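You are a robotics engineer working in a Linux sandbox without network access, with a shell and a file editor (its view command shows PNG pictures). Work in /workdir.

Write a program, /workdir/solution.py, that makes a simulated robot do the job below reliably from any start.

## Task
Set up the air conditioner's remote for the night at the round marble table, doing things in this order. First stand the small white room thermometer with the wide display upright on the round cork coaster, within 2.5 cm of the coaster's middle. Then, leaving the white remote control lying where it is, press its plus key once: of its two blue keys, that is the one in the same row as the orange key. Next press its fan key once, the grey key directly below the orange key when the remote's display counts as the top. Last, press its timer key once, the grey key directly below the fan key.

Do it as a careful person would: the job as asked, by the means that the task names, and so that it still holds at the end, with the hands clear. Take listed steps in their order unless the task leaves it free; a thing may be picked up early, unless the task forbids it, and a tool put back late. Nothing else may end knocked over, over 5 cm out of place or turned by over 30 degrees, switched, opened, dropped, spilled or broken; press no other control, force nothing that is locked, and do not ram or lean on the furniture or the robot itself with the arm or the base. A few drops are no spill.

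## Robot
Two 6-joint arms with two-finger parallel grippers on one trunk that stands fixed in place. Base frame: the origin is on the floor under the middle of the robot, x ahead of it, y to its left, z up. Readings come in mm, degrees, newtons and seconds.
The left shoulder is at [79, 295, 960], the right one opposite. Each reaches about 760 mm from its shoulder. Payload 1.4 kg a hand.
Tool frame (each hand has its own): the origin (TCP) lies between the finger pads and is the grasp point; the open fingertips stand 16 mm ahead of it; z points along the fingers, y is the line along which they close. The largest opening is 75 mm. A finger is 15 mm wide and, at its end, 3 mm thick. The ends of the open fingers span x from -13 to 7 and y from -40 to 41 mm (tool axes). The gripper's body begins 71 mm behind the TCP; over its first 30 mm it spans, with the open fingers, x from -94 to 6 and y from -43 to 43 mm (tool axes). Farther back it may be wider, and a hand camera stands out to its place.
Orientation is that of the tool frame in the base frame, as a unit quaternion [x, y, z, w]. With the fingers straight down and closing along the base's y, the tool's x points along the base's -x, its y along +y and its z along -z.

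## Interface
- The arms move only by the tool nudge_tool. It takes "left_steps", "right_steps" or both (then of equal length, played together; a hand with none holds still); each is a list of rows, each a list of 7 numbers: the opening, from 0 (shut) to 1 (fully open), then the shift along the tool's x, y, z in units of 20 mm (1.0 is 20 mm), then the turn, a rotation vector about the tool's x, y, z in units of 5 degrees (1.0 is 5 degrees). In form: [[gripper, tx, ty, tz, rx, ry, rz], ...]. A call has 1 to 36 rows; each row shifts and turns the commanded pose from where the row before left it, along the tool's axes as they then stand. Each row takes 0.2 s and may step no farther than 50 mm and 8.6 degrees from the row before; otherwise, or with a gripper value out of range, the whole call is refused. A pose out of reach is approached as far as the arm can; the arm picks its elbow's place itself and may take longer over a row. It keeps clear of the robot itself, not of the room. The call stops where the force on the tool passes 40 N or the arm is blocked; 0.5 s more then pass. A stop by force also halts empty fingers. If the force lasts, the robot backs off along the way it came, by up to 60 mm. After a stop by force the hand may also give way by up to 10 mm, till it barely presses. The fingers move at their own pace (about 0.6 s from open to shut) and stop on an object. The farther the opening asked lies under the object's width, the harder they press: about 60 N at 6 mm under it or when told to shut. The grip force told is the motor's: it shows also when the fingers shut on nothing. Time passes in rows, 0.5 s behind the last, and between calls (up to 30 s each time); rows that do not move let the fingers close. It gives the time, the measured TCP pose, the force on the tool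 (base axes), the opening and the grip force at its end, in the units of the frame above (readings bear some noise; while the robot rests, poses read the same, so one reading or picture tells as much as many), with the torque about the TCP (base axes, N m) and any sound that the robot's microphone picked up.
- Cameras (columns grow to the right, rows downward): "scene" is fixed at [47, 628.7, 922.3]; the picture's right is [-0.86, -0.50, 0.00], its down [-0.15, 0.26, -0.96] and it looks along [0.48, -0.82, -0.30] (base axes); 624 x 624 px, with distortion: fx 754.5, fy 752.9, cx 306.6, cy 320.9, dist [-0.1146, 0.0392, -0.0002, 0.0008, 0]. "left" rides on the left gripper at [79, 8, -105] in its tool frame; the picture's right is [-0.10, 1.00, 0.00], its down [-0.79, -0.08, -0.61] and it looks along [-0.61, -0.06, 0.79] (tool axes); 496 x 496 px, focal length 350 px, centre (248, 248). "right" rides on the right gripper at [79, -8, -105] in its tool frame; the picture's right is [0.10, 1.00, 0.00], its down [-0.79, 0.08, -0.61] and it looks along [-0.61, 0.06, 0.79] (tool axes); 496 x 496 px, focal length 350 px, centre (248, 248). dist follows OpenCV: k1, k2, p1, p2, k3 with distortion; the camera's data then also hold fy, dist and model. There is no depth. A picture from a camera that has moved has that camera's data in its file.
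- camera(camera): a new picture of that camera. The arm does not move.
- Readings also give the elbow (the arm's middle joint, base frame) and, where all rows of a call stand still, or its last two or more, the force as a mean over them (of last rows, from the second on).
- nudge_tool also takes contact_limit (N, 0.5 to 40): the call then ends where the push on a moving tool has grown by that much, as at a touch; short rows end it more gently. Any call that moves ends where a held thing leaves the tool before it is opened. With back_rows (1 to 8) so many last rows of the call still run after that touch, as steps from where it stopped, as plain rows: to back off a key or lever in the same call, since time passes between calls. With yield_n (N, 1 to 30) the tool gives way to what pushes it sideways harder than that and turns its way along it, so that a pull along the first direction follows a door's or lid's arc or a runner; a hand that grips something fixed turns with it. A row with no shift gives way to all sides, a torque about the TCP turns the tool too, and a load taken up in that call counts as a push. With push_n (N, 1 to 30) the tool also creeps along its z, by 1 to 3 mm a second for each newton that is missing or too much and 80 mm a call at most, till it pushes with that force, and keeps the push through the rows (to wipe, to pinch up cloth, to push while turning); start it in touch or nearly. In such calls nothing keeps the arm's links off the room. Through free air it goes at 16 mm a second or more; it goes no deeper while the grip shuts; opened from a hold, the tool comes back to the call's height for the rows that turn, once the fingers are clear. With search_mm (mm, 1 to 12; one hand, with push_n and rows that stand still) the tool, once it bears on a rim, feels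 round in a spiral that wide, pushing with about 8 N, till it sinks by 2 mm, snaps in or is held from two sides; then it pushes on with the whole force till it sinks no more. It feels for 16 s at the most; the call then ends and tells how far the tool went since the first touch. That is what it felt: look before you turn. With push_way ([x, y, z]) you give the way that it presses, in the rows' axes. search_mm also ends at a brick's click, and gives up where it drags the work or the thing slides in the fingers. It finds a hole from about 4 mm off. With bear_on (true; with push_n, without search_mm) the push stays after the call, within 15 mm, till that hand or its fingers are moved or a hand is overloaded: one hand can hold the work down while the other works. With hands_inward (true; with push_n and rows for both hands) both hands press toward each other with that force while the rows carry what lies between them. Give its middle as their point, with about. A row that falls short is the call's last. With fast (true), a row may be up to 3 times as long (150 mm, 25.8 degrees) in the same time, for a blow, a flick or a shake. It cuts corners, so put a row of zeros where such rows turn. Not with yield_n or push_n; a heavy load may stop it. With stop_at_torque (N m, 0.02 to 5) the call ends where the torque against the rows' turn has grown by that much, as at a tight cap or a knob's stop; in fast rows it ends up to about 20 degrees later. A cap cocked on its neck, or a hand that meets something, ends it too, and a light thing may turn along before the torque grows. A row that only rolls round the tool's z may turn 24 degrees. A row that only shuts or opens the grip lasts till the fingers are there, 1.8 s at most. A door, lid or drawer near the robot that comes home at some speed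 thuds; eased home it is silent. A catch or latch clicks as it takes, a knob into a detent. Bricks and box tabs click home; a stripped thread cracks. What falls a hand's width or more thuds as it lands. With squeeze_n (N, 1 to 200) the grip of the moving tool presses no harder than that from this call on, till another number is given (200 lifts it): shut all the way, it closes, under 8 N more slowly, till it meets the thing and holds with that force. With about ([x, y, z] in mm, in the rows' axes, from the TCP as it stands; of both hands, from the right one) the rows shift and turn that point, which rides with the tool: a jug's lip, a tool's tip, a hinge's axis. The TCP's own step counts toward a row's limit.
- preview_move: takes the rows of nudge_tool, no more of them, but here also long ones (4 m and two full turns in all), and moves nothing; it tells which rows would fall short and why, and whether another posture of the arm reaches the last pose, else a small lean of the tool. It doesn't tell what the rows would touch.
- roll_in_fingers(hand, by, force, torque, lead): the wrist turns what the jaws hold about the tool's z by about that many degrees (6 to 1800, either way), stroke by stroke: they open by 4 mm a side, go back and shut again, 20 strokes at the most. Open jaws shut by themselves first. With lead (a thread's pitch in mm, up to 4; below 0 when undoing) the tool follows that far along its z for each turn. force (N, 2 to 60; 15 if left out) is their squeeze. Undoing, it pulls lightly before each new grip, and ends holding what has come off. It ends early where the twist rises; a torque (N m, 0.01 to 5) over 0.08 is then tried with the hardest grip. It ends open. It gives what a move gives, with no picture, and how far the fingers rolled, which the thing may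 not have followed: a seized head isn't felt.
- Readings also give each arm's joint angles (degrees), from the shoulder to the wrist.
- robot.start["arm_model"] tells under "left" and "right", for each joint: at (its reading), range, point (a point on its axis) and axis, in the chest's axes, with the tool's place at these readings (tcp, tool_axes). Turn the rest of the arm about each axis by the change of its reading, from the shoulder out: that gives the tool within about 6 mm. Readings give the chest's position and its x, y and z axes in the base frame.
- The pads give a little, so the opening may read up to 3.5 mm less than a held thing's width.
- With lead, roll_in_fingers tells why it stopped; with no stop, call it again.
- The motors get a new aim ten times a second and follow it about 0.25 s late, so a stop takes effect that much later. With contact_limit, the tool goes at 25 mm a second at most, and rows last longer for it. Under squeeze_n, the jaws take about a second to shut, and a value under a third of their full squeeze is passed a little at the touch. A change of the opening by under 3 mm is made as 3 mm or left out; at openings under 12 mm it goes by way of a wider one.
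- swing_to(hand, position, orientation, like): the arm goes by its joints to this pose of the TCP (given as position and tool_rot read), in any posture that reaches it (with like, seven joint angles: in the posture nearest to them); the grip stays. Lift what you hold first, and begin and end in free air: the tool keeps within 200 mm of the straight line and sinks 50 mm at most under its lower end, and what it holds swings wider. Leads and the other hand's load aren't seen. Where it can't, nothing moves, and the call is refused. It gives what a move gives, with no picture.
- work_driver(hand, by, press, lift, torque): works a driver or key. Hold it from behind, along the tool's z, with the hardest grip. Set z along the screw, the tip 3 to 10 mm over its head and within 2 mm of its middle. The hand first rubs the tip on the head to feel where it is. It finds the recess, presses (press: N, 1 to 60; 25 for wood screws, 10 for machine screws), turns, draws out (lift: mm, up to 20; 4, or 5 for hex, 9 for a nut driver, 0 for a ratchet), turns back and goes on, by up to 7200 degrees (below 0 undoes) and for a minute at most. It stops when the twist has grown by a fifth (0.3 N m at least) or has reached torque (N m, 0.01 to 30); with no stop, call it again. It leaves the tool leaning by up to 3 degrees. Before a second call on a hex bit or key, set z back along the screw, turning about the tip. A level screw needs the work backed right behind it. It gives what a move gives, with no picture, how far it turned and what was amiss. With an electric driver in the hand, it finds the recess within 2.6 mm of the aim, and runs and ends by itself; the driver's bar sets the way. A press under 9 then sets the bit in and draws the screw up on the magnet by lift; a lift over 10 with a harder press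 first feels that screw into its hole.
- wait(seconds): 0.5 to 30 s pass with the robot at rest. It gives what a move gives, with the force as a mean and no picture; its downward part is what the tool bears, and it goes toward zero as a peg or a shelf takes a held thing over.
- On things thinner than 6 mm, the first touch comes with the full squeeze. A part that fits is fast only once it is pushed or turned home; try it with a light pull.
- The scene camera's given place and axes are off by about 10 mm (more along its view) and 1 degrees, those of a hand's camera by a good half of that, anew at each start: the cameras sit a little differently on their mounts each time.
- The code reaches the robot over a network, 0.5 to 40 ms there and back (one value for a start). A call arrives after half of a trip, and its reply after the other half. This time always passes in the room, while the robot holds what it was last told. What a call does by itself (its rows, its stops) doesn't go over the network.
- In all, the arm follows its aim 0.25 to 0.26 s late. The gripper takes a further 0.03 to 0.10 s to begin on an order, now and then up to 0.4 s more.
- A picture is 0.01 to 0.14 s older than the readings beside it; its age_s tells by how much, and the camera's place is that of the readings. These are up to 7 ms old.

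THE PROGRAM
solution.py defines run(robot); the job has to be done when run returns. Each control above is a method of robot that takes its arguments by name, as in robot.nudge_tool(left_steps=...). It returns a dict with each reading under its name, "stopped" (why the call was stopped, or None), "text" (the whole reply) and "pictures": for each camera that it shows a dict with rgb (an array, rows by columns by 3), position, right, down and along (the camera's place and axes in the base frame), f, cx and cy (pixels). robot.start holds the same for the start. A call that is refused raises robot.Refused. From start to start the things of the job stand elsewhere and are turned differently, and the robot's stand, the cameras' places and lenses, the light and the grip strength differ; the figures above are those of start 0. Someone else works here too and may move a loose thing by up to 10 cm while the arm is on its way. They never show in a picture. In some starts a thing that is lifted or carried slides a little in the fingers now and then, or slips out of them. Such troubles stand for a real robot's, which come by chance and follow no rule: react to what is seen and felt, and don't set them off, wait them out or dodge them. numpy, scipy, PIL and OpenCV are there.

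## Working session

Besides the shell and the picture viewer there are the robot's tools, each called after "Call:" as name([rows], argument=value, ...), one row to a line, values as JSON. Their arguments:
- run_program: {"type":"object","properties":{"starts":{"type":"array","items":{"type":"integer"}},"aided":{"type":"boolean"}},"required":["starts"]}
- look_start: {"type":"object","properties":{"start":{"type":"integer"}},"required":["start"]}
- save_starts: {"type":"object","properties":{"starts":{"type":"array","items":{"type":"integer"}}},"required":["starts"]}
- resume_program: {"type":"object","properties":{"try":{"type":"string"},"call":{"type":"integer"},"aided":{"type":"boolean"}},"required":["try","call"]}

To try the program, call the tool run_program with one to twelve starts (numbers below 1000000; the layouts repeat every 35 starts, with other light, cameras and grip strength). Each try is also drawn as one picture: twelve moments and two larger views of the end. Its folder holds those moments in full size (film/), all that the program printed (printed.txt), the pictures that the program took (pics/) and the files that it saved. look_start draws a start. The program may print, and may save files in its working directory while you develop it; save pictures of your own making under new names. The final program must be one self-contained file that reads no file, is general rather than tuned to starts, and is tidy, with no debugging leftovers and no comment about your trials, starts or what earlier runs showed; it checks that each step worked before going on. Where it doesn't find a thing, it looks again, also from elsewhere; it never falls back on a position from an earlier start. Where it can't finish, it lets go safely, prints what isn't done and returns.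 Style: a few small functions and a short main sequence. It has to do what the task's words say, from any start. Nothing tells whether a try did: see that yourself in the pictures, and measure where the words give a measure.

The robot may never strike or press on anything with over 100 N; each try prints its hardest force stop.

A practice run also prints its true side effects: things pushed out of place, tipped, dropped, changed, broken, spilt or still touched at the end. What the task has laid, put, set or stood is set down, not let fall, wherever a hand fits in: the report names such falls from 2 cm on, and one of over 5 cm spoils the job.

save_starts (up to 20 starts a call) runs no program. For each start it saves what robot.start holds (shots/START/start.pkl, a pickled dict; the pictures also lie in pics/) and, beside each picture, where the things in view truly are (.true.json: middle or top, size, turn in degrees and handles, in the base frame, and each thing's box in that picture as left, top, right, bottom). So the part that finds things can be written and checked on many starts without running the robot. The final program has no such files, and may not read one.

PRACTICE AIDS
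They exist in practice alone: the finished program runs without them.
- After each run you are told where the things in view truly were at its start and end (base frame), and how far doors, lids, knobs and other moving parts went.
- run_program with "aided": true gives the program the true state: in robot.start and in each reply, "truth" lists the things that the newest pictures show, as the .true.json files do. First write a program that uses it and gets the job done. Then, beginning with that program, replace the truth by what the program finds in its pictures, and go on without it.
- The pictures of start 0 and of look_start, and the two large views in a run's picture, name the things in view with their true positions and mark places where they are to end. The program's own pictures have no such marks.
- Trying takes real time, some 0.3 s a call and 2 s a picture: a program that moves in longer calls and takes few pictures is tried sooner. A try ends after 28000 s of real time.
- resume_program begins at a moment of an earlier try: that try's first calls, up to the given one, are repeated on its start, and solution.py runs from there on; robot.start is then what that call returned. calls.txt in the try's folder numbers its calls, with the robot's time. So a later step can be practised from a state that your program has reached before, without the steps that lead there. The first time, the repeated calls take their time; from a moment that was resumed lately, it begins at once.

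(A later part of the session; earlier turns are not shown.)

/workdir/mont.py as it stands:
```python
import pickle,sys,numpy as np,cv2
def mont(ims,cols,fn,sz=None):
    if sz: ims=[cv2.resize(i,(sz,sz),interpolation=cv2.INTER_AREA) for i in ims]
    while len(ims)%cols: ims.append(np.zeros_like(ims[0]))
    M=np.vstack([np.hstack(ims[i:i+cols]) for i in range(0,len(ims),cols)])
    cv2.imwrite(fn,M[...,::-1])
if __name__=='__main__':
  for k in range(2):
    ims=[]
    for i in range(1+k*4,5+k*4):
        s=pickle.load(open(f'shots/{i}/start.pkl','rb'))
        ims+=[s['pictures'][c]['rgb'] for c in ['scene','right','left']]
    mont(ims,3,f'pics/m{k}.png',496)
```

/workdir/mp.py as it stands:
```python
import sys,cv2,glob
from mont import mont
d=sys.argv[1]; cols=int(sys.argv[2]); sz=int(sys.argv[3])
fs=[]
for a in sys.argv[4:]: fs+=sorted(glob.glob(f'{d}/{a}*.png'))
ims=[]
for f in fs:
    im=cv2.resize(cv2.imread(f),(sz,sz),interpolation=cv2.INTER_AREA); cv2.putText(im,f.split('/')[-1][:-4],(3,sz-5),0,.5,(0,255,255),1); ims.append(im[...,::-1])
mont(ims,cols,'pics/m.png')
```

View /workdir/pics/m.png

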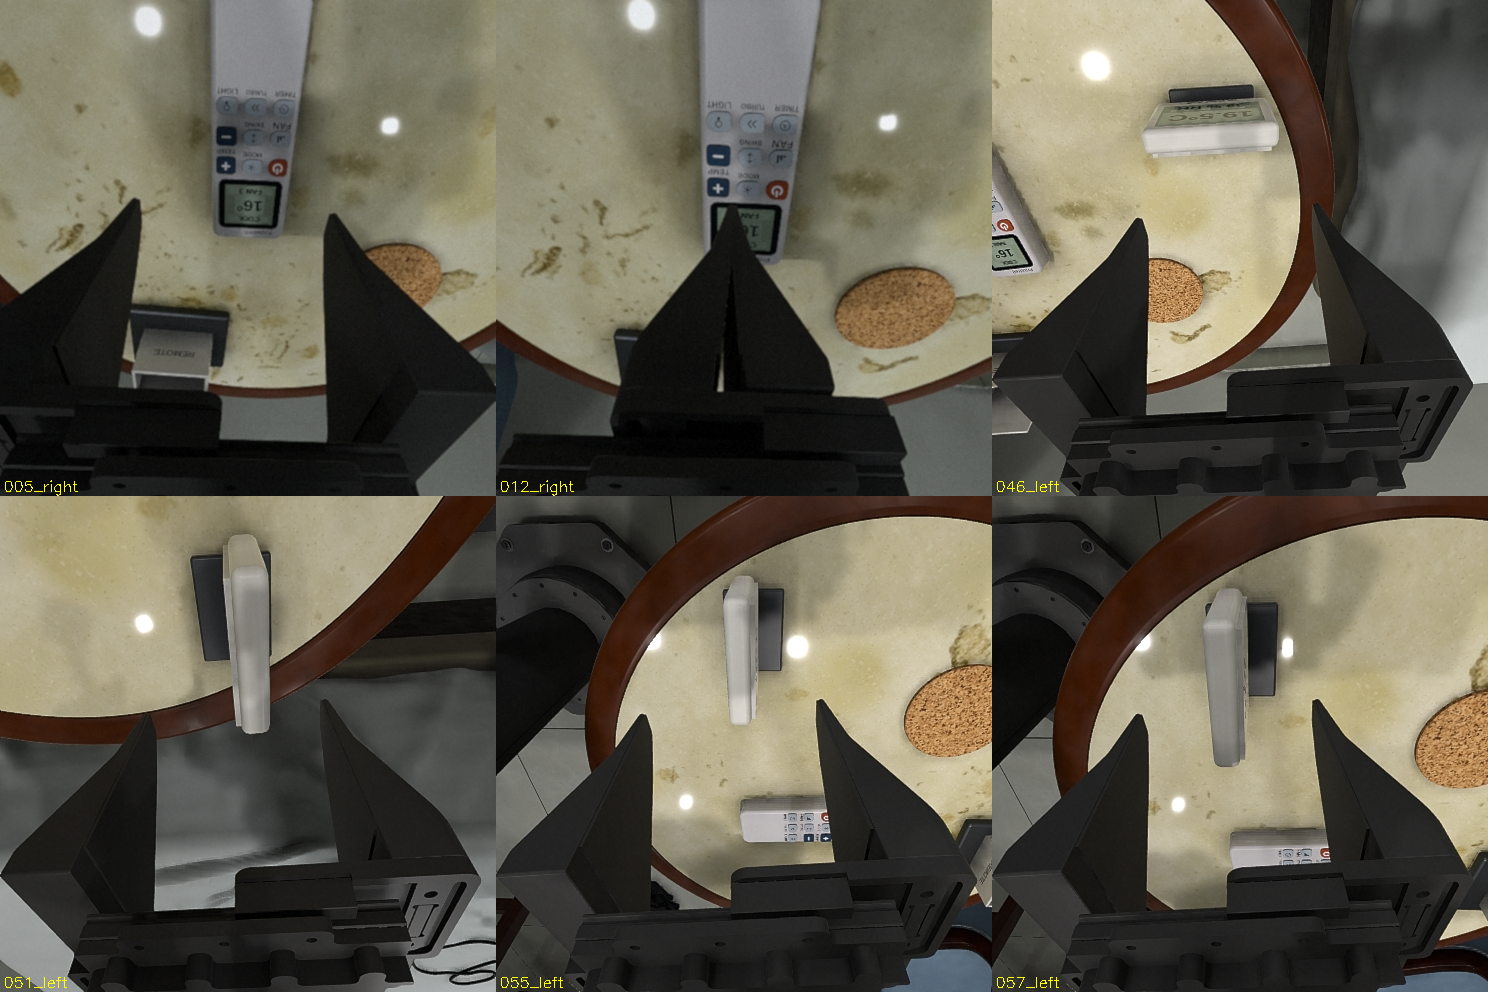

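View /workdir/runs/003_start0/film.png

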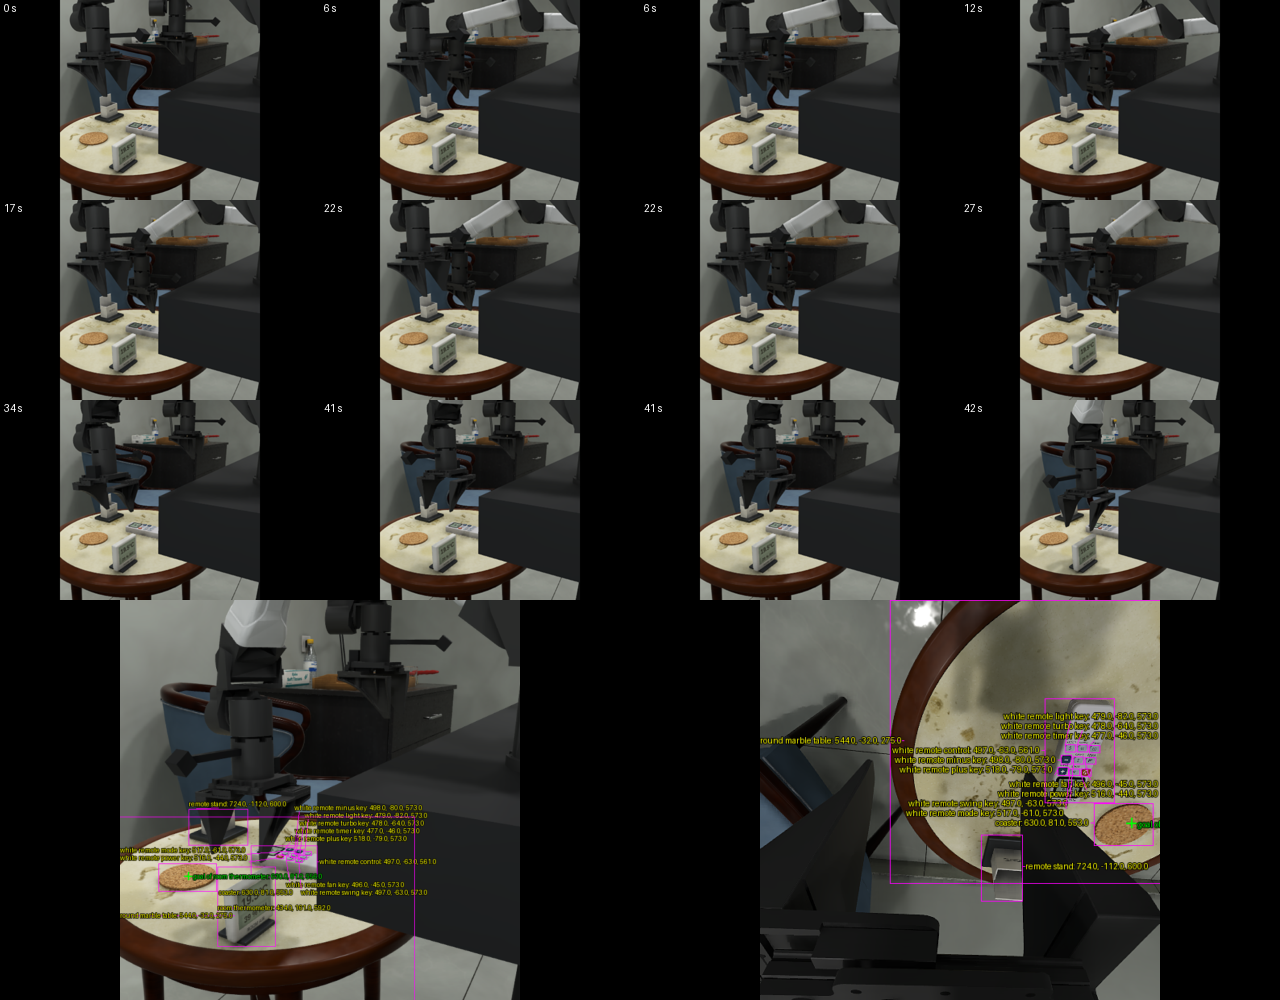

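```bash
cd /workdir; cat > kin.py <<'E'
import numpy as np,pickle,json,os
from scipy.spatial.transform import Rotation as Rot
from scipy.optimize import least_squares
S=pickle.load(open('shots/0/start.pkl','rb'))
def fk(side,q,S=S):
    m=S['arm_model'][side]; R=np.eye(3); t=np.zeros(3)
    for a,p,d in zip(m['axis'],m['point'],np.radians(np.array(q)-m['at'])):
        Rj=Rot.from_rotvec(np.array(a)*d).as_matrix(); p=np.array(p)
        t=t+R@(p-Rj@p); R=R@Rj
    return R@m['tcp']+t+[0,0,960], R@np.array(m['tool_axes']).T
def tool(yaw,tilt):
    return (Rot.from_euler('z',yaw,degrees=True)*Rot.from_euler('y',180-tilt,degrees=True)).as_matrix()
def ik(side,p,R):
    m=S['arm_model'][side]; idx=[0,1,3,4,5,6]; rg=np.array(m['range'])[idx]; rg[2,1]=164
    def full(x): q=np.zeros(7); q[idx]=x; return q
    def res(x):
        pp,RR=fk(side,full(x)); return np.r_[pp-p,200*Rot.from_matrix(RR@R.T).as_rotvec()]
    r=least_squares(res,np.array(m['at'])[idx],bounds=(rg[:,0],rg[:,1]))
    return r.x.round(0),round(float(np.linalg.norm(r.fun)),1)
def truth(i):
    T={}
    for c in ['scene','left','right']:
        for t in json.load(open(f'shots/{i}/pics/000_{c}.true.json'))['things']:
            if 'centre' in t: T[t['name']]=t
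    return T
if __name__=='__main__':
    for i in range(25):
        T=truth(i); th=np.array(T['room thermometer']['centre']); c=np.array(T['coaster']['centre']); k=np.array(T['white remote plus key']['centre'])
        yaw=np.degrees(np.arctan2(c[1]-300,c[0]-60))
        s=f'{i} r={np.hypot(c[1]-300,c[0]-60):.0f} '
        for tl in (25,35,45):
            a,e=ik('left',th+[0,0,24],tool(-90,tl)); b,e2=ik('left',c+[0,0,69],tool(yaw,tl))
            s+=f'| {tl}: g {a[2]:.0f} {a[4]:.0f} {a[5]:.0f} {e} p {b[2]:.0f} {e2} '
        for tl in (15,25,35):
            a,e=ik('right',k+[0,0,16],tool(np.degrees(np.arctan2(k[1]+300,k[0]-60)),tl)); s+=f'| k{a[2]:.0f}'
            a,e=ik('right',k+[0,0,16],tool(4,tl)); s+=f' {a[2]:.0f}'
        print(s)
E
python3 kin.py
```

```text
0 r=611 | 25: g 101 66 -72 0.0 p 14 15.1 | 35: g 103 56 -75 0.0 p 40 0.0 | 45: g 103 46 -79 0.0 p 61 0.0 | k53 52| k74 72| k87 85
1 r=601 | 25: g 88 71 -49 0.0 p 14 8.8 | 35: g 95 62 -49 0.0 p 48 0.0 | 45: g 100 53 -49 0.0 p 66 0.0 | k99 99| k111 110| k119 118
2 r=568 | 25: g 86 66 -69 0.0 p 45 0.0 | 35: g 89 56 -71 0.0 p 67 0.0 | 45: g 90 46 -73 0.0 p 80 0.0 | k76 75| k90 89| k101 99
3 r=645 | 25: g 115 70 -51 0.0 p 14 38.4 | 35: g 120 61 -52 0.0 p 14 14.1 | 45: g 123 51 -53 0.0 p 38 0.0 | k76 75| k90 89| k101 99
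4 r=625 | 25: g 100 71 -49 0.0 p 14 24.6 | 35: g 106 62 -50 0.0 p 17 0.0 | 45: g 110 53 -49 0.0 p 53 0.0 | k53 52| k74 72| k87 85
5 r=608 | 25: g 110 66 -70 0.0 p 14 13.4 | 35: g 112 56 -73 0.0 p 43 0.0 | 45: g 112 46 -76 0.0 p 63 0.0 | k76 75| k90 89| k101 99
6 r=493 | 25: g 115 68 -59 0.0 p 83 0.0 | 35: g 118 58 -61 0.0 p 96 0.0 | 45: g 120 48 -63 0.0 p 105 0.0 | k99 99| k111 110| k119 118
7 r=527 | 25: g 109 70 -50 0.0 p 69 0.0 | 35: g 115 61 -51 0.0 p 84 0.0 | 45: g 118 52 -52 0.0 p 95 0.0 | k76 75| k90 89| k101 99
8 r=601 | 25: g 108 69 -57 0.0 p 14 8.7 | 35: g 113 59 -59 0.0 p 48 0.0 | 45: g 115 49 -60 0.0 p 66 0.0 | k76 75| k90 89| k101 99
9 r=450 | 25: g 129 69 -55 0.0 p 98 0.0 | 35: g 133 59 -58 0.0 p 109 0.0 | 45: g 134 49 -60 0.0 p 117 0.0 | k81 80| k95 92| k106 101
10 r=580 | 25: g 119 68 -58 0.0 p 33 0.0 | 35: g 122 59 -60 0.0 p 61 0.0 | 45: g 124 49 -62 0.0 p 75 0.0 | k81 80| k95 92| k106 101
11 r=567 | 25: g 89 66 -70 0.0 p 46 0.0 | 35: g 92 56 -72 0.0 p 68 0.0 | 45: g 93 46 -74 0.0 p 81 0.0 | k53 52| k74 72| k87 85
12 r=511 | 25: g 109 73 -41 0.0 p 76 0.0 | 35: g 116 65 -42 0.0 p 90 0.0 | 45: g 121 57 -41 0.0 p 100 0.0 | k76 75| k90 89| k101 99
13 r=637 | 25: g 87 69 -55 0.0 p 14 33.3 | 35: g 93 60 -55 0.0 p 14 8.8 | 45: g 98 51 -55 0.0 p 44 0.0 | k64 64| k81 81| k94 92
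14 r=579 | 25: g 112 71 -48 0.0 p 35 0.0 | 35: g 117 62 -49 0.0 p 62 0.0 | 45: g 121 53 -49 0.0 p 76 0.0 | k76 75| k90 89| k101 99
15 r=533 | 25: g 112 71 -48 0.0 p 66 0.0 | 35: g 118 62 -48 0.0 p 82 0.0 | 45: g 122 53 -48 0.0 p 93 0.0 | k92 91| k104 102| k113 110
16 r=640 | 25: g 102 67 -67 0.0 p 14 34.8 | 35: g 105 57 -70 0.0 p 14 10.3 | 45: g 106 46 -72 0.0 p 43 0.0 | k53 52| k74 72| k87 85
17 r=434 | 25: g 123 71 -46 0.0 p 103 0.0 | 35: g 128 63 -48 0.0 p 113 0.0 | 45: g 132 53 -48 0.0 p 121 0.0 | k76 75| k90 89| k101 99
18 r=647 | 25: g 114 66 -69 0.0 p 14 40.1 | 35: g 116 56 -73 0.0 p 14 15.9 | 45: g 116 46 -76 0.0 p 35 0.0 | k76 75| k90 89| k101 99
19 r=608 | 25: g 72 68 -62 0.0 p 14 13.6 | 35: g 78 58 -63 0.0 p 42 0.0 | 45: g 82 48 -64 0.0 p 63 0.0 | k84 84| k97 96| k107 106
20 r=579 | 25: g 82 68 -60 0.0 p 35 0.0 | 35: g 88 58 -61 0.0 p 62 0.0 | 45: g 91 49 -62 0.0 p 76 0.0 | k76 75| k90 89| k101 99
21 r=543 | 25: g 112 66 -74 0.0 p 62 0.0 | 35: g 114 56 -77 0.0 p 78 0.0 | 45: g 113 45 -82 0.0 p 89 0.0 | k64 63| k81 78| k93 89
22 r=603 | 25: g 94 70 -52 0.0 p 14 9.8 | 35: g 100 61 -53 0.0 p 47 0.0 | 45: g 105 51 -53 0.0 p 66 0.0 | k99 99| k111 110| k119 118
23 r=573 | 25: g 51 69 -54 0.0 p 41 0.0 | 35: g 63 60 -54 0.0 p 65 0.0 | 45: g 70 51 -53 0.0 p 78 0.0 | k99 99| k111 110| k119 118
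24 r=585 | 25: g 96 66 -72 0.0 p 26 0.0 | 35: g 98 56 -75 0.0 p 58 0.0 | 45: g 98 46 -78 0.0 p 74 0.0 | k33 31| k63 59| k78 74
```

```bash
cd /workdir; cat > explib.py <<'E'
import numpy as np, pickle, time
from scipy.spatial.transform import Rotation as Rot
LOG=[]
def tool(yaw,tilt=0):
    return Rot.from_euler('z',yaw,degrees=True)*Rot.from_euler('y',180-tilt,degrees=True)
class Arm:
    def __init__(s,robot,side):
        s.r=robot; s.side=side; s.last=robot.start
        s.p=np.array(robot.start[side+'_position']); s.R=Rot.from_quat(robot.start[side+'_tool_rot']); s.g=1.0
    def rows(s,p,R,g,step):
        rv=(s.R.inv()*R).as_rotvec()
        n=int(max(1,np.ceil(np.linalg.norm(p-s.p)/step),np.ceil(np.degrees(np.linalg.norm(rv))/8)))
        rows=[]; Rc=s.R
        for i in range(n):
            rows.append([g,*(Rc.inv().apply((p-s.p)/n)/20),*(np.degrees(rv)/n/5)]); Rc=Rc*Rot.from_rotvec(rv/n)
        s.p,s.R,s.g=p,R,g
        return rows
    def go(s,p,R=None,g=None,step=30,extra=0,back=None,**kw):
        R=s.R if R is None else R; g=s.g if g is None else g
        p=np.array(p,float); rows=s.rows(p,R,g,step)
        rows+=[[g,0,0,0,0,0,0]]*extra
        if back is not None:
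            rows+=s.rows(p+back,R,g,50); kw['back_rows']=1
        o=s.r.nudge_tool(**{s.side+'_steps':[[float(x) for x in r] for r in rows]},**kw)
        s.last=o
        m=np.array(o[s.side+'_position']); Rm=Rot.from_quat(o[s.side+'_tool_rot'])
        extra=[l for l in o['text'].split('\n') if not l.startswith(('left','right','chest','time'))]
        print(s.side,'cmd',s.p.round(1),'err',(m-s.p).round(1),'rot',np.degrees((Rm*R.inv()).as_rotvec()).round(1),'F',o[s.side+'_force'],'w',o[s.side+'_width'],o['stopped'],'t',o['time'],extra)
        LOG.append(('move',s.side,o))
        if o['stopped']: s.p=m; print({k:v for k,v in o.items() if not k.startswith(('left','right','chest','text','truth'))})
        return o
    def look(s,cam=None):
        o=s.r.camera(camera=cam or s.side); LOG.append(('cam',cam or s.side,o,s.last)); return o
E
cat explib.py - > solution.py <<'E'
def run(robot):
    T={t['name']:t for t in robot.start['truth'] if 'centre' in t}
    L,R=Arm(robot,'left'),Arm(robot,'right')
    L.go([320,330,850],tool(40),g=0,extra=3); L.look('scene')
    L.go([320,330,850],tool(-50)); L.look('scene')
    L.go([400,300,800],tool(0),g=1)
    th=np.array(T['room thermometer']['centre']); c=np.array(T['coaster']['centre'])
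    R.go([400,-100,760],tool(50,10)); R.look()
    L.go(th+[0,0,150],tool(-90,0)); L.look()
    L.go(th+[0,40,120],tool(-90,30)); L.look()
    L.go(th+[0,50,90],tool(-90,50)); L.look()
    L.go(th+[0,30,50],tool(-90,50)); L.look()
    L.go(th+[0,5,22],tool(-90,50),step=10); L.look(); R.look(); L.look('scene')
    L.go(L.p,g=0,extra=5,squeeze_n=30); L.look()
    L.go(L.p+[0,0,25],step=10); L.look(); R.look(); L.look('scene')
    yaw=np.degrees(np.arctan2(c[1]-300,c[0]-60)); d=np.array([np.cos(np.radians(yaw)),np.sin(np.radians(yaw)),0])
    L.go(c+[0,0,86]-70*d,tool(yaw,50),step=15); L.look(); R.look()
    L.go(c+[0,0,86]-5*d,step=15); L.look(); R.look(); L.look('scene')
    for i in range(8): L.go(L.p+[0,0,-4],extra=2)
    L.look()
    L.go(L.p,g=.7,extra=4); L.look()
    L.go(L.p-60*d+[0,0,70],g=.7); L.look(); R.look()
    L.go([400,250,800],tool(0,0),g=1); L.look(); R.look()
    k=np.array(T['white remote fan key']['centre'])
    R.go(k+[0,0,80],tool(4,30),g=1); R.look()
    R.go(k+[0,0,50],g=0,extra=3); R.look()
    R.go(k+[0,0,35]); R.look()
    R.go(k+[0,0,0],step=3,contact_limit=8); R.look()
    R.go(R.p+[0,0,30]); R.look()
    pickle.dump(LOG,open('log.pkl','wb'))
E
```

```text
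(no output)
```

Call:
run_program(starts=[0], aided=true)

```text
start 0: the program ran to its end; ended at 49 s after 59 calls; force stops 0; side effects: none; picture: runs/004_start0/film.png
truly, at the start (base frame, mm): room thermometer middle [434.0, 161.0, 592.0], turned -90.0 degrees; coaster top [630.0, 81.0, 556.0], turned -135.0 degrees; white remote plus key middle [518.0, -79.0, 573.0], slid to -0.0 (shut 0.0, open 1.0); white remote fan key middle [496.0, -45.0, 573.0], slid to -0.0 (shut 0.0, open 1.0); white remote timer key middle [477.0, -46.0, 573.0], slid to -0.0 (shut 0.0, open 1.0); white remote light key middle [479.0, -82.0, 573.0], slid to -0.0 (shut 0.0, open 1.0); white remote turbo key middle [478.0, -64.0, 573.0], slid to -0.0 (shut 0.0, open 1.0); white remote minus key middle [498.0, -80.0, 573.0], slid to -0.0 (shut 0.0, open 1.0); white remote swing key middle [497.0, -63.0, 573.0], slid to -0.0 (shut 0.0, open 1.0); white remote mode key middle [517.0, -61.0, 573.0], slid to -0.0 (shut 0.0, open 1.0); white remote control middle [497.0, -63.0, 561.0], turned -86.0 degrees; white remote power key middle [516.0, -44.0, 573.0], slid to -0.0 (shut 0.0, open 1.0); coaster middle [630.0, 81.0, 553.0], turned -135.0 degrees; round marble table middle [544.0, -32.0, 275.0], turned -90.0 degrees; remote stand middle [724.0, -112.0, 600.0], turned -90.0 degrees
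truly, at the end (base frame, mm): room thermometer middle [657.0, 88.0, 598.0], turned -18.0 degrees; coaster top [630.0, 81.0, 556.0], turned -135.0 degrees; white remote plus key middle [519.0, -78.0, 573.0], slid to -0.0 (shut 0.0, open 1.0); white remote fan key middle [496.0, -44.0, 573.0], slid to -0.0 (shut 0.0, open 1.0); white remote timer key middle [477.0, -46.0, 573.0], slid to -0.0 (shut 0.0, open 1.0); white remote swing key middle [498.0, -62.0, 573.0], slid to -0.0 (shut 0.0, open 1.0); white remote power key middle [516.0, -43.0, 573.0], slid to -0.0 (shut 0.0, open 1.0); white remote mode key middle [518.0, -60.0, 573.0], slid to -0.0 (shut 0.0, open 1.0); white remote turbo key middle [479.0, -63.0, 573.0], slid to -0.0 (shut 0.0, open 1.0); white remote minus key middle [499.0, -79.0, 573.0], slid to -0.0 (shut 0.0, open 1.0); white remote control middle [498.0, -62.0, 561.0], turned -86.0 degrees; white remote light key middle [480.0, -81.0, 573.0], slid to -0.0 (shut 0.0, open 1.0); round marble table middle [544.0, -32.0, 275.0], turned -90.0 degrees; coaster middle [630.0, 81.0, 553.0], turned -135.0 degrees; remote stand middle [724.0, -112.0, 600.0], turned -90.0 degrees
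truly, parts that move: white remote plus key slides from 0 (shut) to 1 (open) mm: -0 at the start, -0 to -0 on the way, -0 at the end; white remote fan key slides from 0 (shut) to 1 (open) mm: -0 at the start, -0 to -0 on the way, -0 at the end; white remote timer key slides from 0 (shut) to 1 (open) mm: -0 at the start, -0 to -0 on the way, -0 at the end; white remote light key slides from 0 (shut) to 1 (open) mm: -0 at the start, -0 to -0 on the way, -0 at the end; white remote turbo key slides from 0 (shut) to 1 (open) mm: -0 at the start, -0 to -0 on the way, -0 at the end; white remote minus key slides from 0 (shut) to 1 (open) mm: -0 at the start, -0 to -0 on the way, -0 at the end; white remote swing key slides from 0 (shut) to 1 (open) mm: -0 at the start, -0 to -0 on the way, -0 at the end; white remote mode key slides from 0 (shut) to 1 (open) mm: -0 at the start, -0 to -0 on the way, -0 at the end
t cmd [625.3  82.8 635. ] err [-2.9  2.9  0.5] rot [ 0.4  0.3 -0.3] F [-5.7, 2.1, 2.8] w 19.6 None t 27.9 []
left cmd [625.3  82.8 631. ] err [-1.5  2.   3.6] rot [ 0.3  0.3 -0.2] F [-4.9, 2.9, 3.4] w 19.6 None t 29.0 []
left cmd [625.3  82.8 627. ] err [0.9 1.2 7. ] rot [ 0.1 -0.2 -0.3] F [-4.3, 3.5, 3.8] w 19.6 None t 30.1 []
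left cmd [625.3  82.8 623. ] err [ 3.8 -0.1 10.3] rot [-0.1 -1.  -0.3] F [-3.9, 2.5, 4.2] w 19.6 None t 31.2 []
left cmd [625.3  82.8 619. ] err [ 7.3 -1.5 13.4] rot [-0.4 -1.5 -0.3] F [-4.0, 2.6, 5.0] w 19.6 None t 32.4 []
left cmd [625.3  82.8 615. ] err [ 9.8 -2.5 17.1] rot [-0.6 -2.2 -0.2] F [-4.9, 1.8, 5.8] w 19.6 None t 33.5 []
left cmd [625.3  82.8 611. ] err [11.6 -3.1 20.6] rot [-0.6 -2.6 -0. ] F [-4.5, 2.1, 6.7] w 19.6 None t 34.6 []
left cmd [625.3  82.8 607. ] err [15.6 -4.4 24.7] rot [-0.7 -3.2 -0. ] F [-3.2, 1.0, 5.4] w 19.6 None t 35.8 []
left cmd [625.3  82.8 607. ] err [ 8.9 -2.2 12.8] rot [-0.4 -1.8 -0. ] F [-2.0, 1.3, 3.8] w 52.6 None t 37.5 []
left cmd [569.3 104.3 677. ] err [-1.5  2.6 -6.2] rot [0.5 0.6 0.1] F [5.0, -1.1, -3.7] w 52.6 None t 38.9 []
left cmd [400. 250. 800.] err [-4.2  2.9 -2.3] rot [ 0.1  1.3 -0.5] F [2.8, -1.0, -2.5] w 74.5 None t 41.3 []
right cmd [496. -45. 653.] err [-0.9 -1.1  3.7] rot [0.3 0.1 0.2] F [-3.2, -3.5, 3.6] w 75.0 None t 43.3 []
right cmd [496. -45. 623.] err [1.3 0.4 3.7] rot [ 0.2 -0.   0.1] F [-2.1, -3.2, 3.0] w 0.0 None t 44.6 []
right cmd [496. -45. 608.] err [ 0.1 -0.6  2.3] rot [-0.   0.3  0. ] F [-4.0, -2.1, 3.1] w 0.0 None t 45.4 []
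right cmd [496. -45. 573.] err [ 4.6  2.4 18.1] rot [ 0.5 -0.5 -0.1] F [1.9, 0.5, -0.8] w 0.0 stopped in row 11 (right hand): the force on the tool changed by as much as was asked; the commanded pose now lies on the row's line, as far along as the tool got t 48.2 ['heard: click', "stopped in row 11 (right hand): the force on the tool changed by as much as was asked; the commanded pose now lies on the row's line, as far along as the tool got"]
{'stopped': "stopped in row 11 (right hand): the force on the tool changed by as much as was asked; the commanded pose now lies on the row's line, as far along as the tool got", 'time': 48.2, 'heard': 'click', 'stopped in row 11 (right hand)': "the force on the tool changed by as much as was asked; the commanded pose now lies on the row's line, as far along as the tool got", 'pictures': {}}
right cmd [500.6 -42.6 621.1] err [-3.5 -3.  -8.5] rot [ 0.   0.2 -0.1] F [4.8, 3.2, -5.6] w 0.0 None t 48.9 []
```

```bash
cd /workdir; head -14 runs/004_start0/printed.txt; ls runs/004_start0/pics | grep png | tr '\n' ' '; python3 - <<'E'
import cv2,numpy as np,glob
fs=sorted(glob.glob('runs/004_start0/pics/*scene.png'))[1:]
ims=[cv2.imread(f) for f in fs]
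ims=[(255*(i/255.)**.6).astype(np.uint8) for i in ims]
cv2.imwrite('pics/m1.png',np.vstack([np.hstack(ims[:2]),np.hstack([ims[2],ims[4]])]))
E
```

```text
left cmd [320. 330. 850.] err [-1.5  3.5 -2.4] rot [ 0.4  0.  -0.6] F [3.6, 1.7, -0.9] w 0.0 None t 2.6 []
left cmd [320. 330. 850.] err [-1.3  0.6 -0.7] rot [0.1 0.2 0.8] F [3.4, 0.9, 0.2] w 0.0 None t 5.5 []
left cmd [400. 300. 800.] err [-0.3 -0.5  4.4] rot [ 0.  -0.5 -0.3] F [-6.1, 0.2, 0.7] w 75.0 None t 7.5 []
right cmd [ 400. -100.  760.] err [4.4 0.2 4.9] rot [ 0.  -0.5 -0.6] F [2.8, 0.4, 0.8] w 75.0 None t 9.4 []
left cmd [434. 161. 742.] err [-2.   3.5  3.9] rot [-0.2  0.3  0.6] F [-5.2, 2.8, 0.8] w 75.0 None t 12.4 []
left cmd [434. 201. 712.] err [0.  0.7 1.4] rot [0.6 0.2 0.3] F [-1.8, -0.9, 1.3] w 75.0 None t 13.7 []
left cmd [434. 211. 682.] err [0.8 1.  3.6] rot [ 0.7 -0.4 -0.1] F [-4.3, -1.6, 2.7] w 75.0 None t 14.9 []
left cmd [434. 191. 642.] err [2.  1.5 3.9] rot [ 0.6 -0.5  0.2] F [-3.6, 0.5, 3.5] w 75.0 None t 15.9 []
left cmd [434. 166. 614.] err [0.5 0.8 3.5] rot [ 0.3 -0.3  0.1] F [-2.3, -0.3, 3.4] w 75.0 None t 17.2 []
left cmd [434. 166. 614.] err [ 4.6 -0.8  4.8] rot [-0.1 -1.   0. ] F [-0.2, 0.1, 2.9] w 19.6 None t 21.2 []
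left cmd [434. 166. 639.] err [-3.4 -0.1 -4.6] rot [-0.1  0.1  0.1] F [3.7, 0.7, -6.0] w 19.6 None t 22.4 []
left cmd [564.7 106.1 639. ] err [-2.5  2.6  1.8] rot [ 0.2  0.  -0.1] F [-3.6, 2.7, 4.8] w 19.6 None t 25.0 []
left cmd [625.3  82.8 639. ] err [-1.4  2.7  1.5] rot [ 0.2  0.1 -0.3] F [-8.2, 3.8, 5.1] w 19.6 None t 26.6 []
left cmd [625.3  82.8 635. ] err [-2.9  2.9  0.5] rot [ 0.4  0.3 -0.3] F [-5.7, 2.1, 2.8] w 19.6 None t 27.9 []
000_left.png 000_right.png 000_scene.png 002_scene.png 004_scene.png 007_right.png 010_left.png 012_left.png 014_left.png 016_left.png 018_left.png 019_right.png 020_scene.png 022_left.png 025_left.png 026_right.png 027_scene.png 029_left.png 030_right.png 032_left.png 033_right.png 034_scene.png 044_left.png 047_left.png 049_left.png 050_right.png 052_left.png 053_right.png 056_right.png 058_right.png 060_right.png 062_right.png 065_right.png 
```

View /workdir/pics/m1.png

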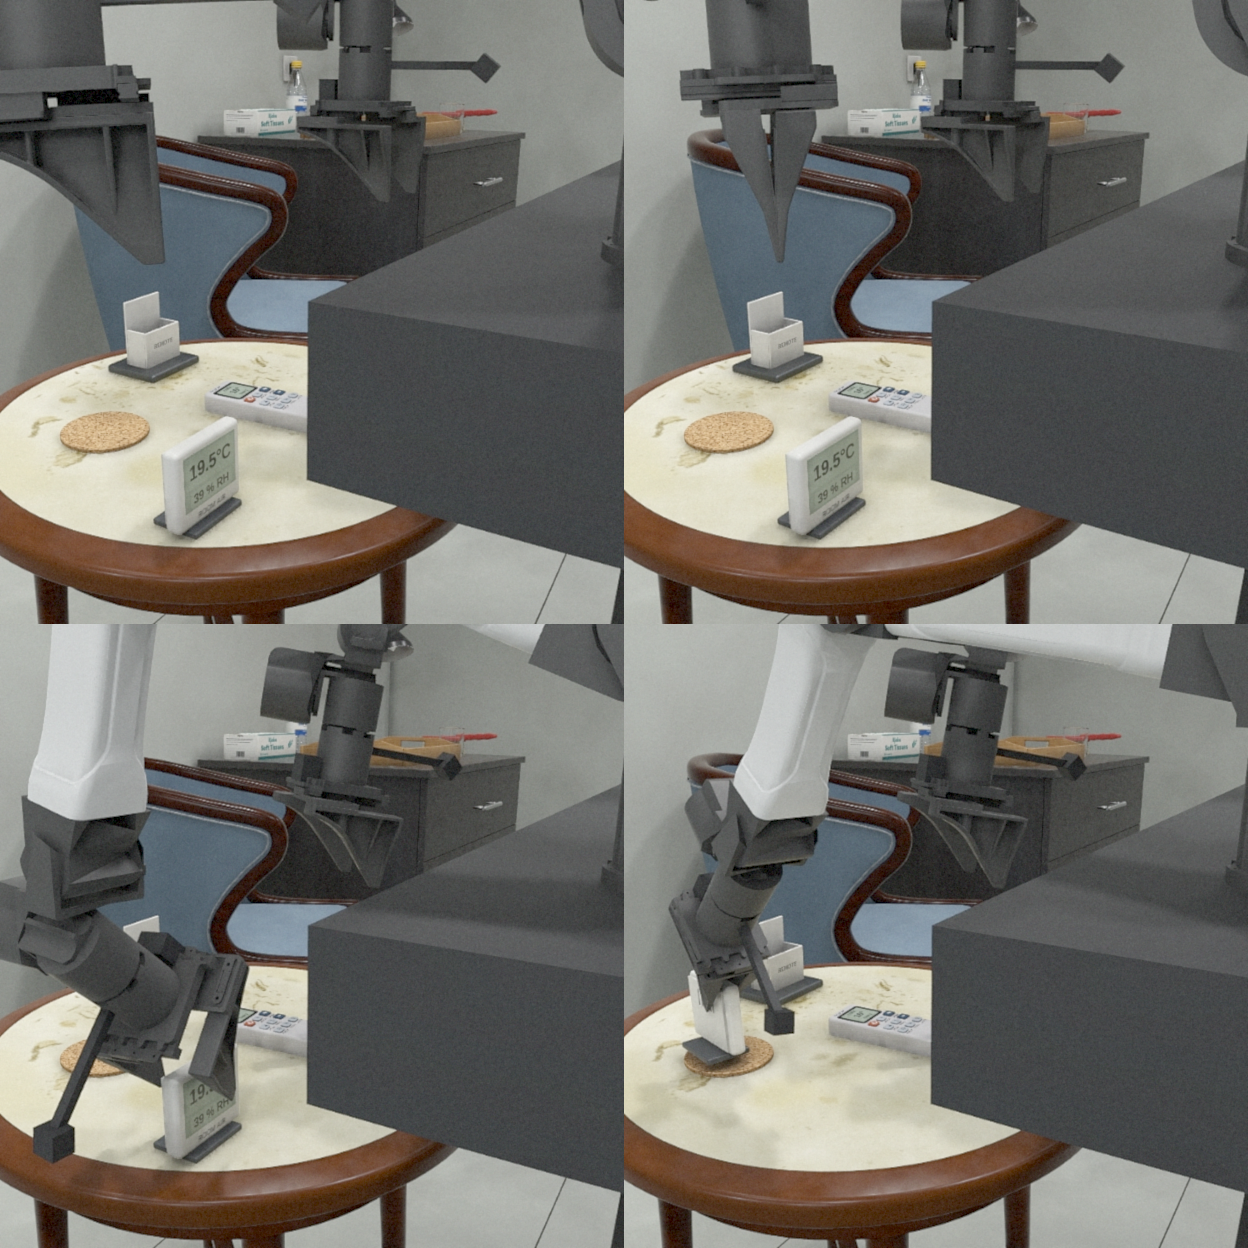

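```bash
cd /workdir; python3 mp.py runs/004_start0/pics 4 400 012 014 016 018 022 029 032 047 049 030 033 050
```

```text
(no output)
```

View /workdir/pics/m.png

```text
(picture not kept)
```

```bash
cd /workdir; python3 - <<'E'
import cv2,numpy as np
ims=[cv2.resize(cv2.imread(f'runs/004_start0/pics/{n}_right.png')[70:310,120:360],None,fx=2.5,fy=2.5,interpolation=cv2.INTER_CUBIC) for n in ('058','060','062','065')]
cv2.imwrite('pics/m1.png',np.vstack([np.hstack(ims[:2]),np.hstack(ims[2:])]))
E
```

```text
(no output)
```

View /workdir/pics/m1.png

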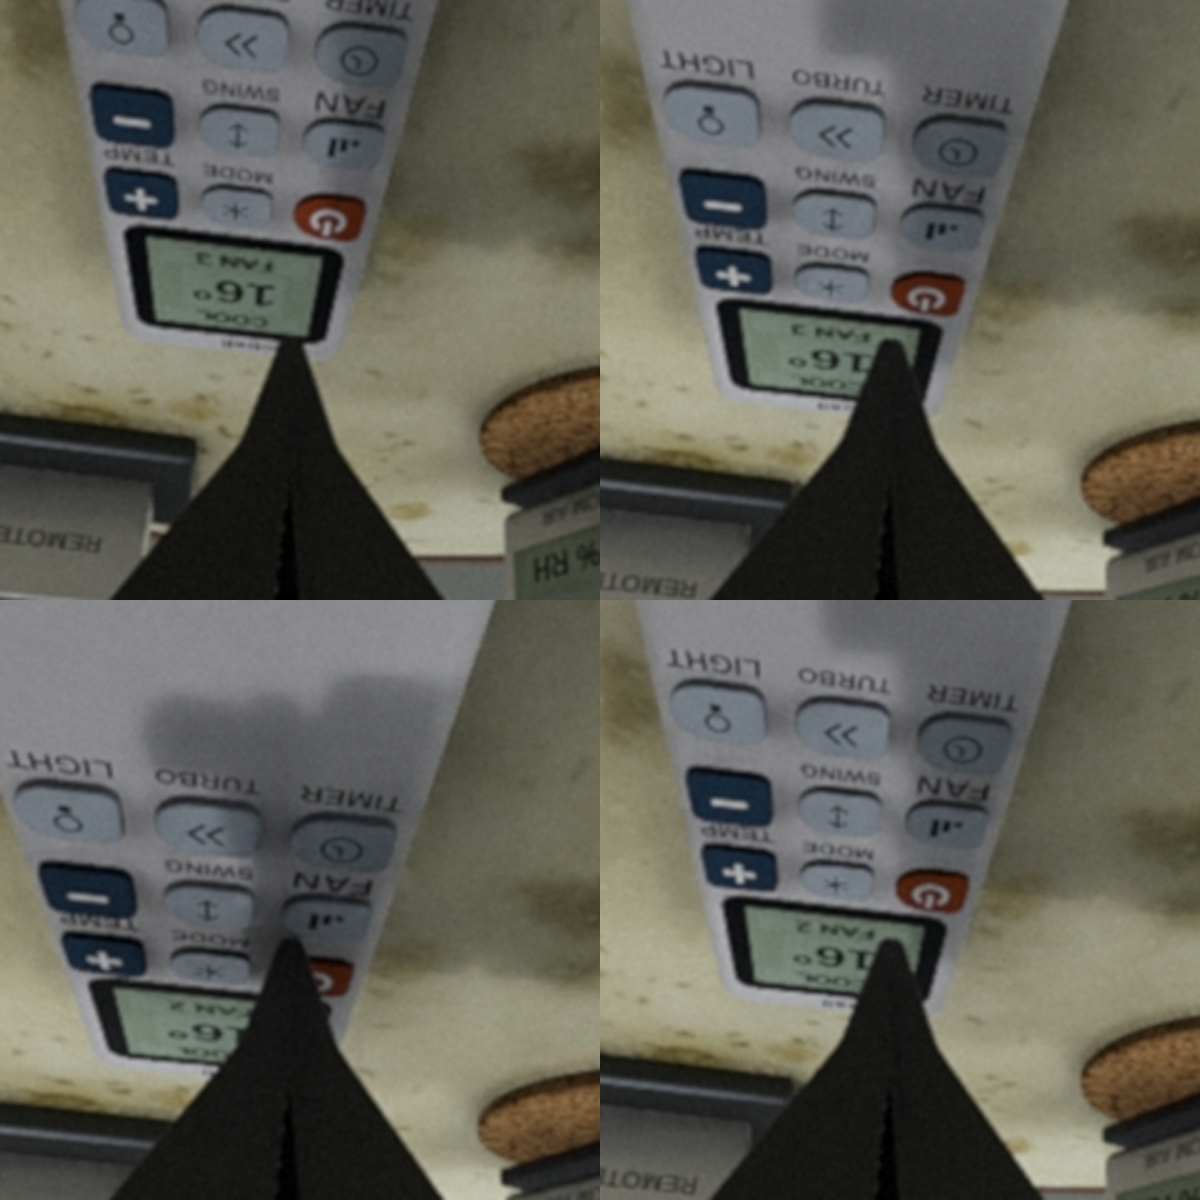

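```bash
cd /workdir; python3 - <<'E'
import cv2,numpy as np,pickle,json
from mont import mont
A=[];B=[]
for i in range(25):
    s=pickle.load(open(f'shots/{i}/start.pkl','rb'))
    for c in ('left','right'):
        p=s['pictures'][c]
        if 'dist' in p or p['f']!=350.3: print(i,c,p['f'],p.get('dist'))
        im=cv2.GaussianBlur(p['rgb'].astype(np.float32),(0,0),1)+4
        L=np.log(im); y=L[...,1]-L[...,2]; r=L[...,0]-L[...,1]
        top=np.s_[:200]; m=(im[top][...,1]>90)
        y0,r0,g0=np.median(y[top][m]),np.median(r[top][m]),np.median(im[top][...,1][m])
        print(f'{i}{c[0]} {y0:.2f} {r0:.2f} {g0:.0f} f{np.median(im[440:,200:300,1])-4:.0f}',end=' | ')
        if c=='left' and i in (1,2,5,8,11,13,19,20):
            A+=[p['rgb'][:330],np.repeat(np.clip(128+(y-y0)*400,0,255).astype(np.uint8)[:330,:,None],3,2)]
M=np.vstack([np.hstack(A[i:i+4]) for i in range(0,len(A),4)])
cv2.imwrite('pics/m1.png',cv2.resize(M[...,::-1],None,fx=.8,fy=.8,interpolation=cv2.INTER_AREA))
E
```

```text
0l 0.18 0.04 160 f28 | 0r 0.17 0.01 135 f17 | 1l 0.20 0.04 169 f23 | 1r 0.20 0.03 132 f18 | 2l 0.15 -0.01 159 f28 | 2r 0.18 0.03 173 f18 | 3l 0.18 0.03 168 f23 | 3r 0.18 0.04 128 f17 | 4l 0.17 0.00 144 f23 | 4r 0.17 0.00 152 f21 | 5l 0.20 0.06 154 f25 | 5r 0.20 0.01 137 f16 | 6l 0.18 0.02 153 f25 | 6r 0.15 0.01 163 f24 | 7l 0.17 0.01 169 f25 | 7r 0.18 0.02 127 f21 | 8l 0.13 0.00 153 f24 | 8r 0.19 0.03 132 f17 | 9l 0.18 0.02 153 f25 | 9r 0.20 0.03 130 f16 | 10l 0.21 0.03 174 f31 | 10r 0.20 0.01 147 f20 | 11l 0.15 -0.03 183 f28 | 11r 0.17 0.01 143 f16 | 12l 0.23 0.10 159 f22 | 12r 0.20 0.05 135 f17 | 13l 0.19 0.04 146 f27 | 13r 0.20 0.06 144 f20 | 14l 0.19 0.01 175 f27 | 14r 0.19 0.01 139 f21 | 15l 0.19 -0.00 164 f27 | 15r 0.21 0.03 154 f20 | 16l 0.19 0.07 145 f20 | 16r 0.17 -0.02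 128 f16 | 17l 0.21 0.04 135 f21 | 17r 0.20 0.05 138 f19 | 18l 0.19 0.02 169 f28 | 18r 0.16 0.03 145 f21 | 19l 0.17 0.02 156 f22 | 19r 0.20 0.05 153 f21 | 20l 0.19 0.02 164 f21 | 20r 0.19 -0.00 134 f15 | 21l 0.21 0.01 149 f23 | 21r 0.19 -0.02 150 f20 | 22l 0.17 0.02 158 f22 | 22r 0.20 0.03 136 f15 | 23l 0.19 0.03 156 f23 | 23r 0.19 0.03 139 f18 | 24l 0.14 -0.00 148 f22 | 24r 0.18 0.05 125 f17 | 
```

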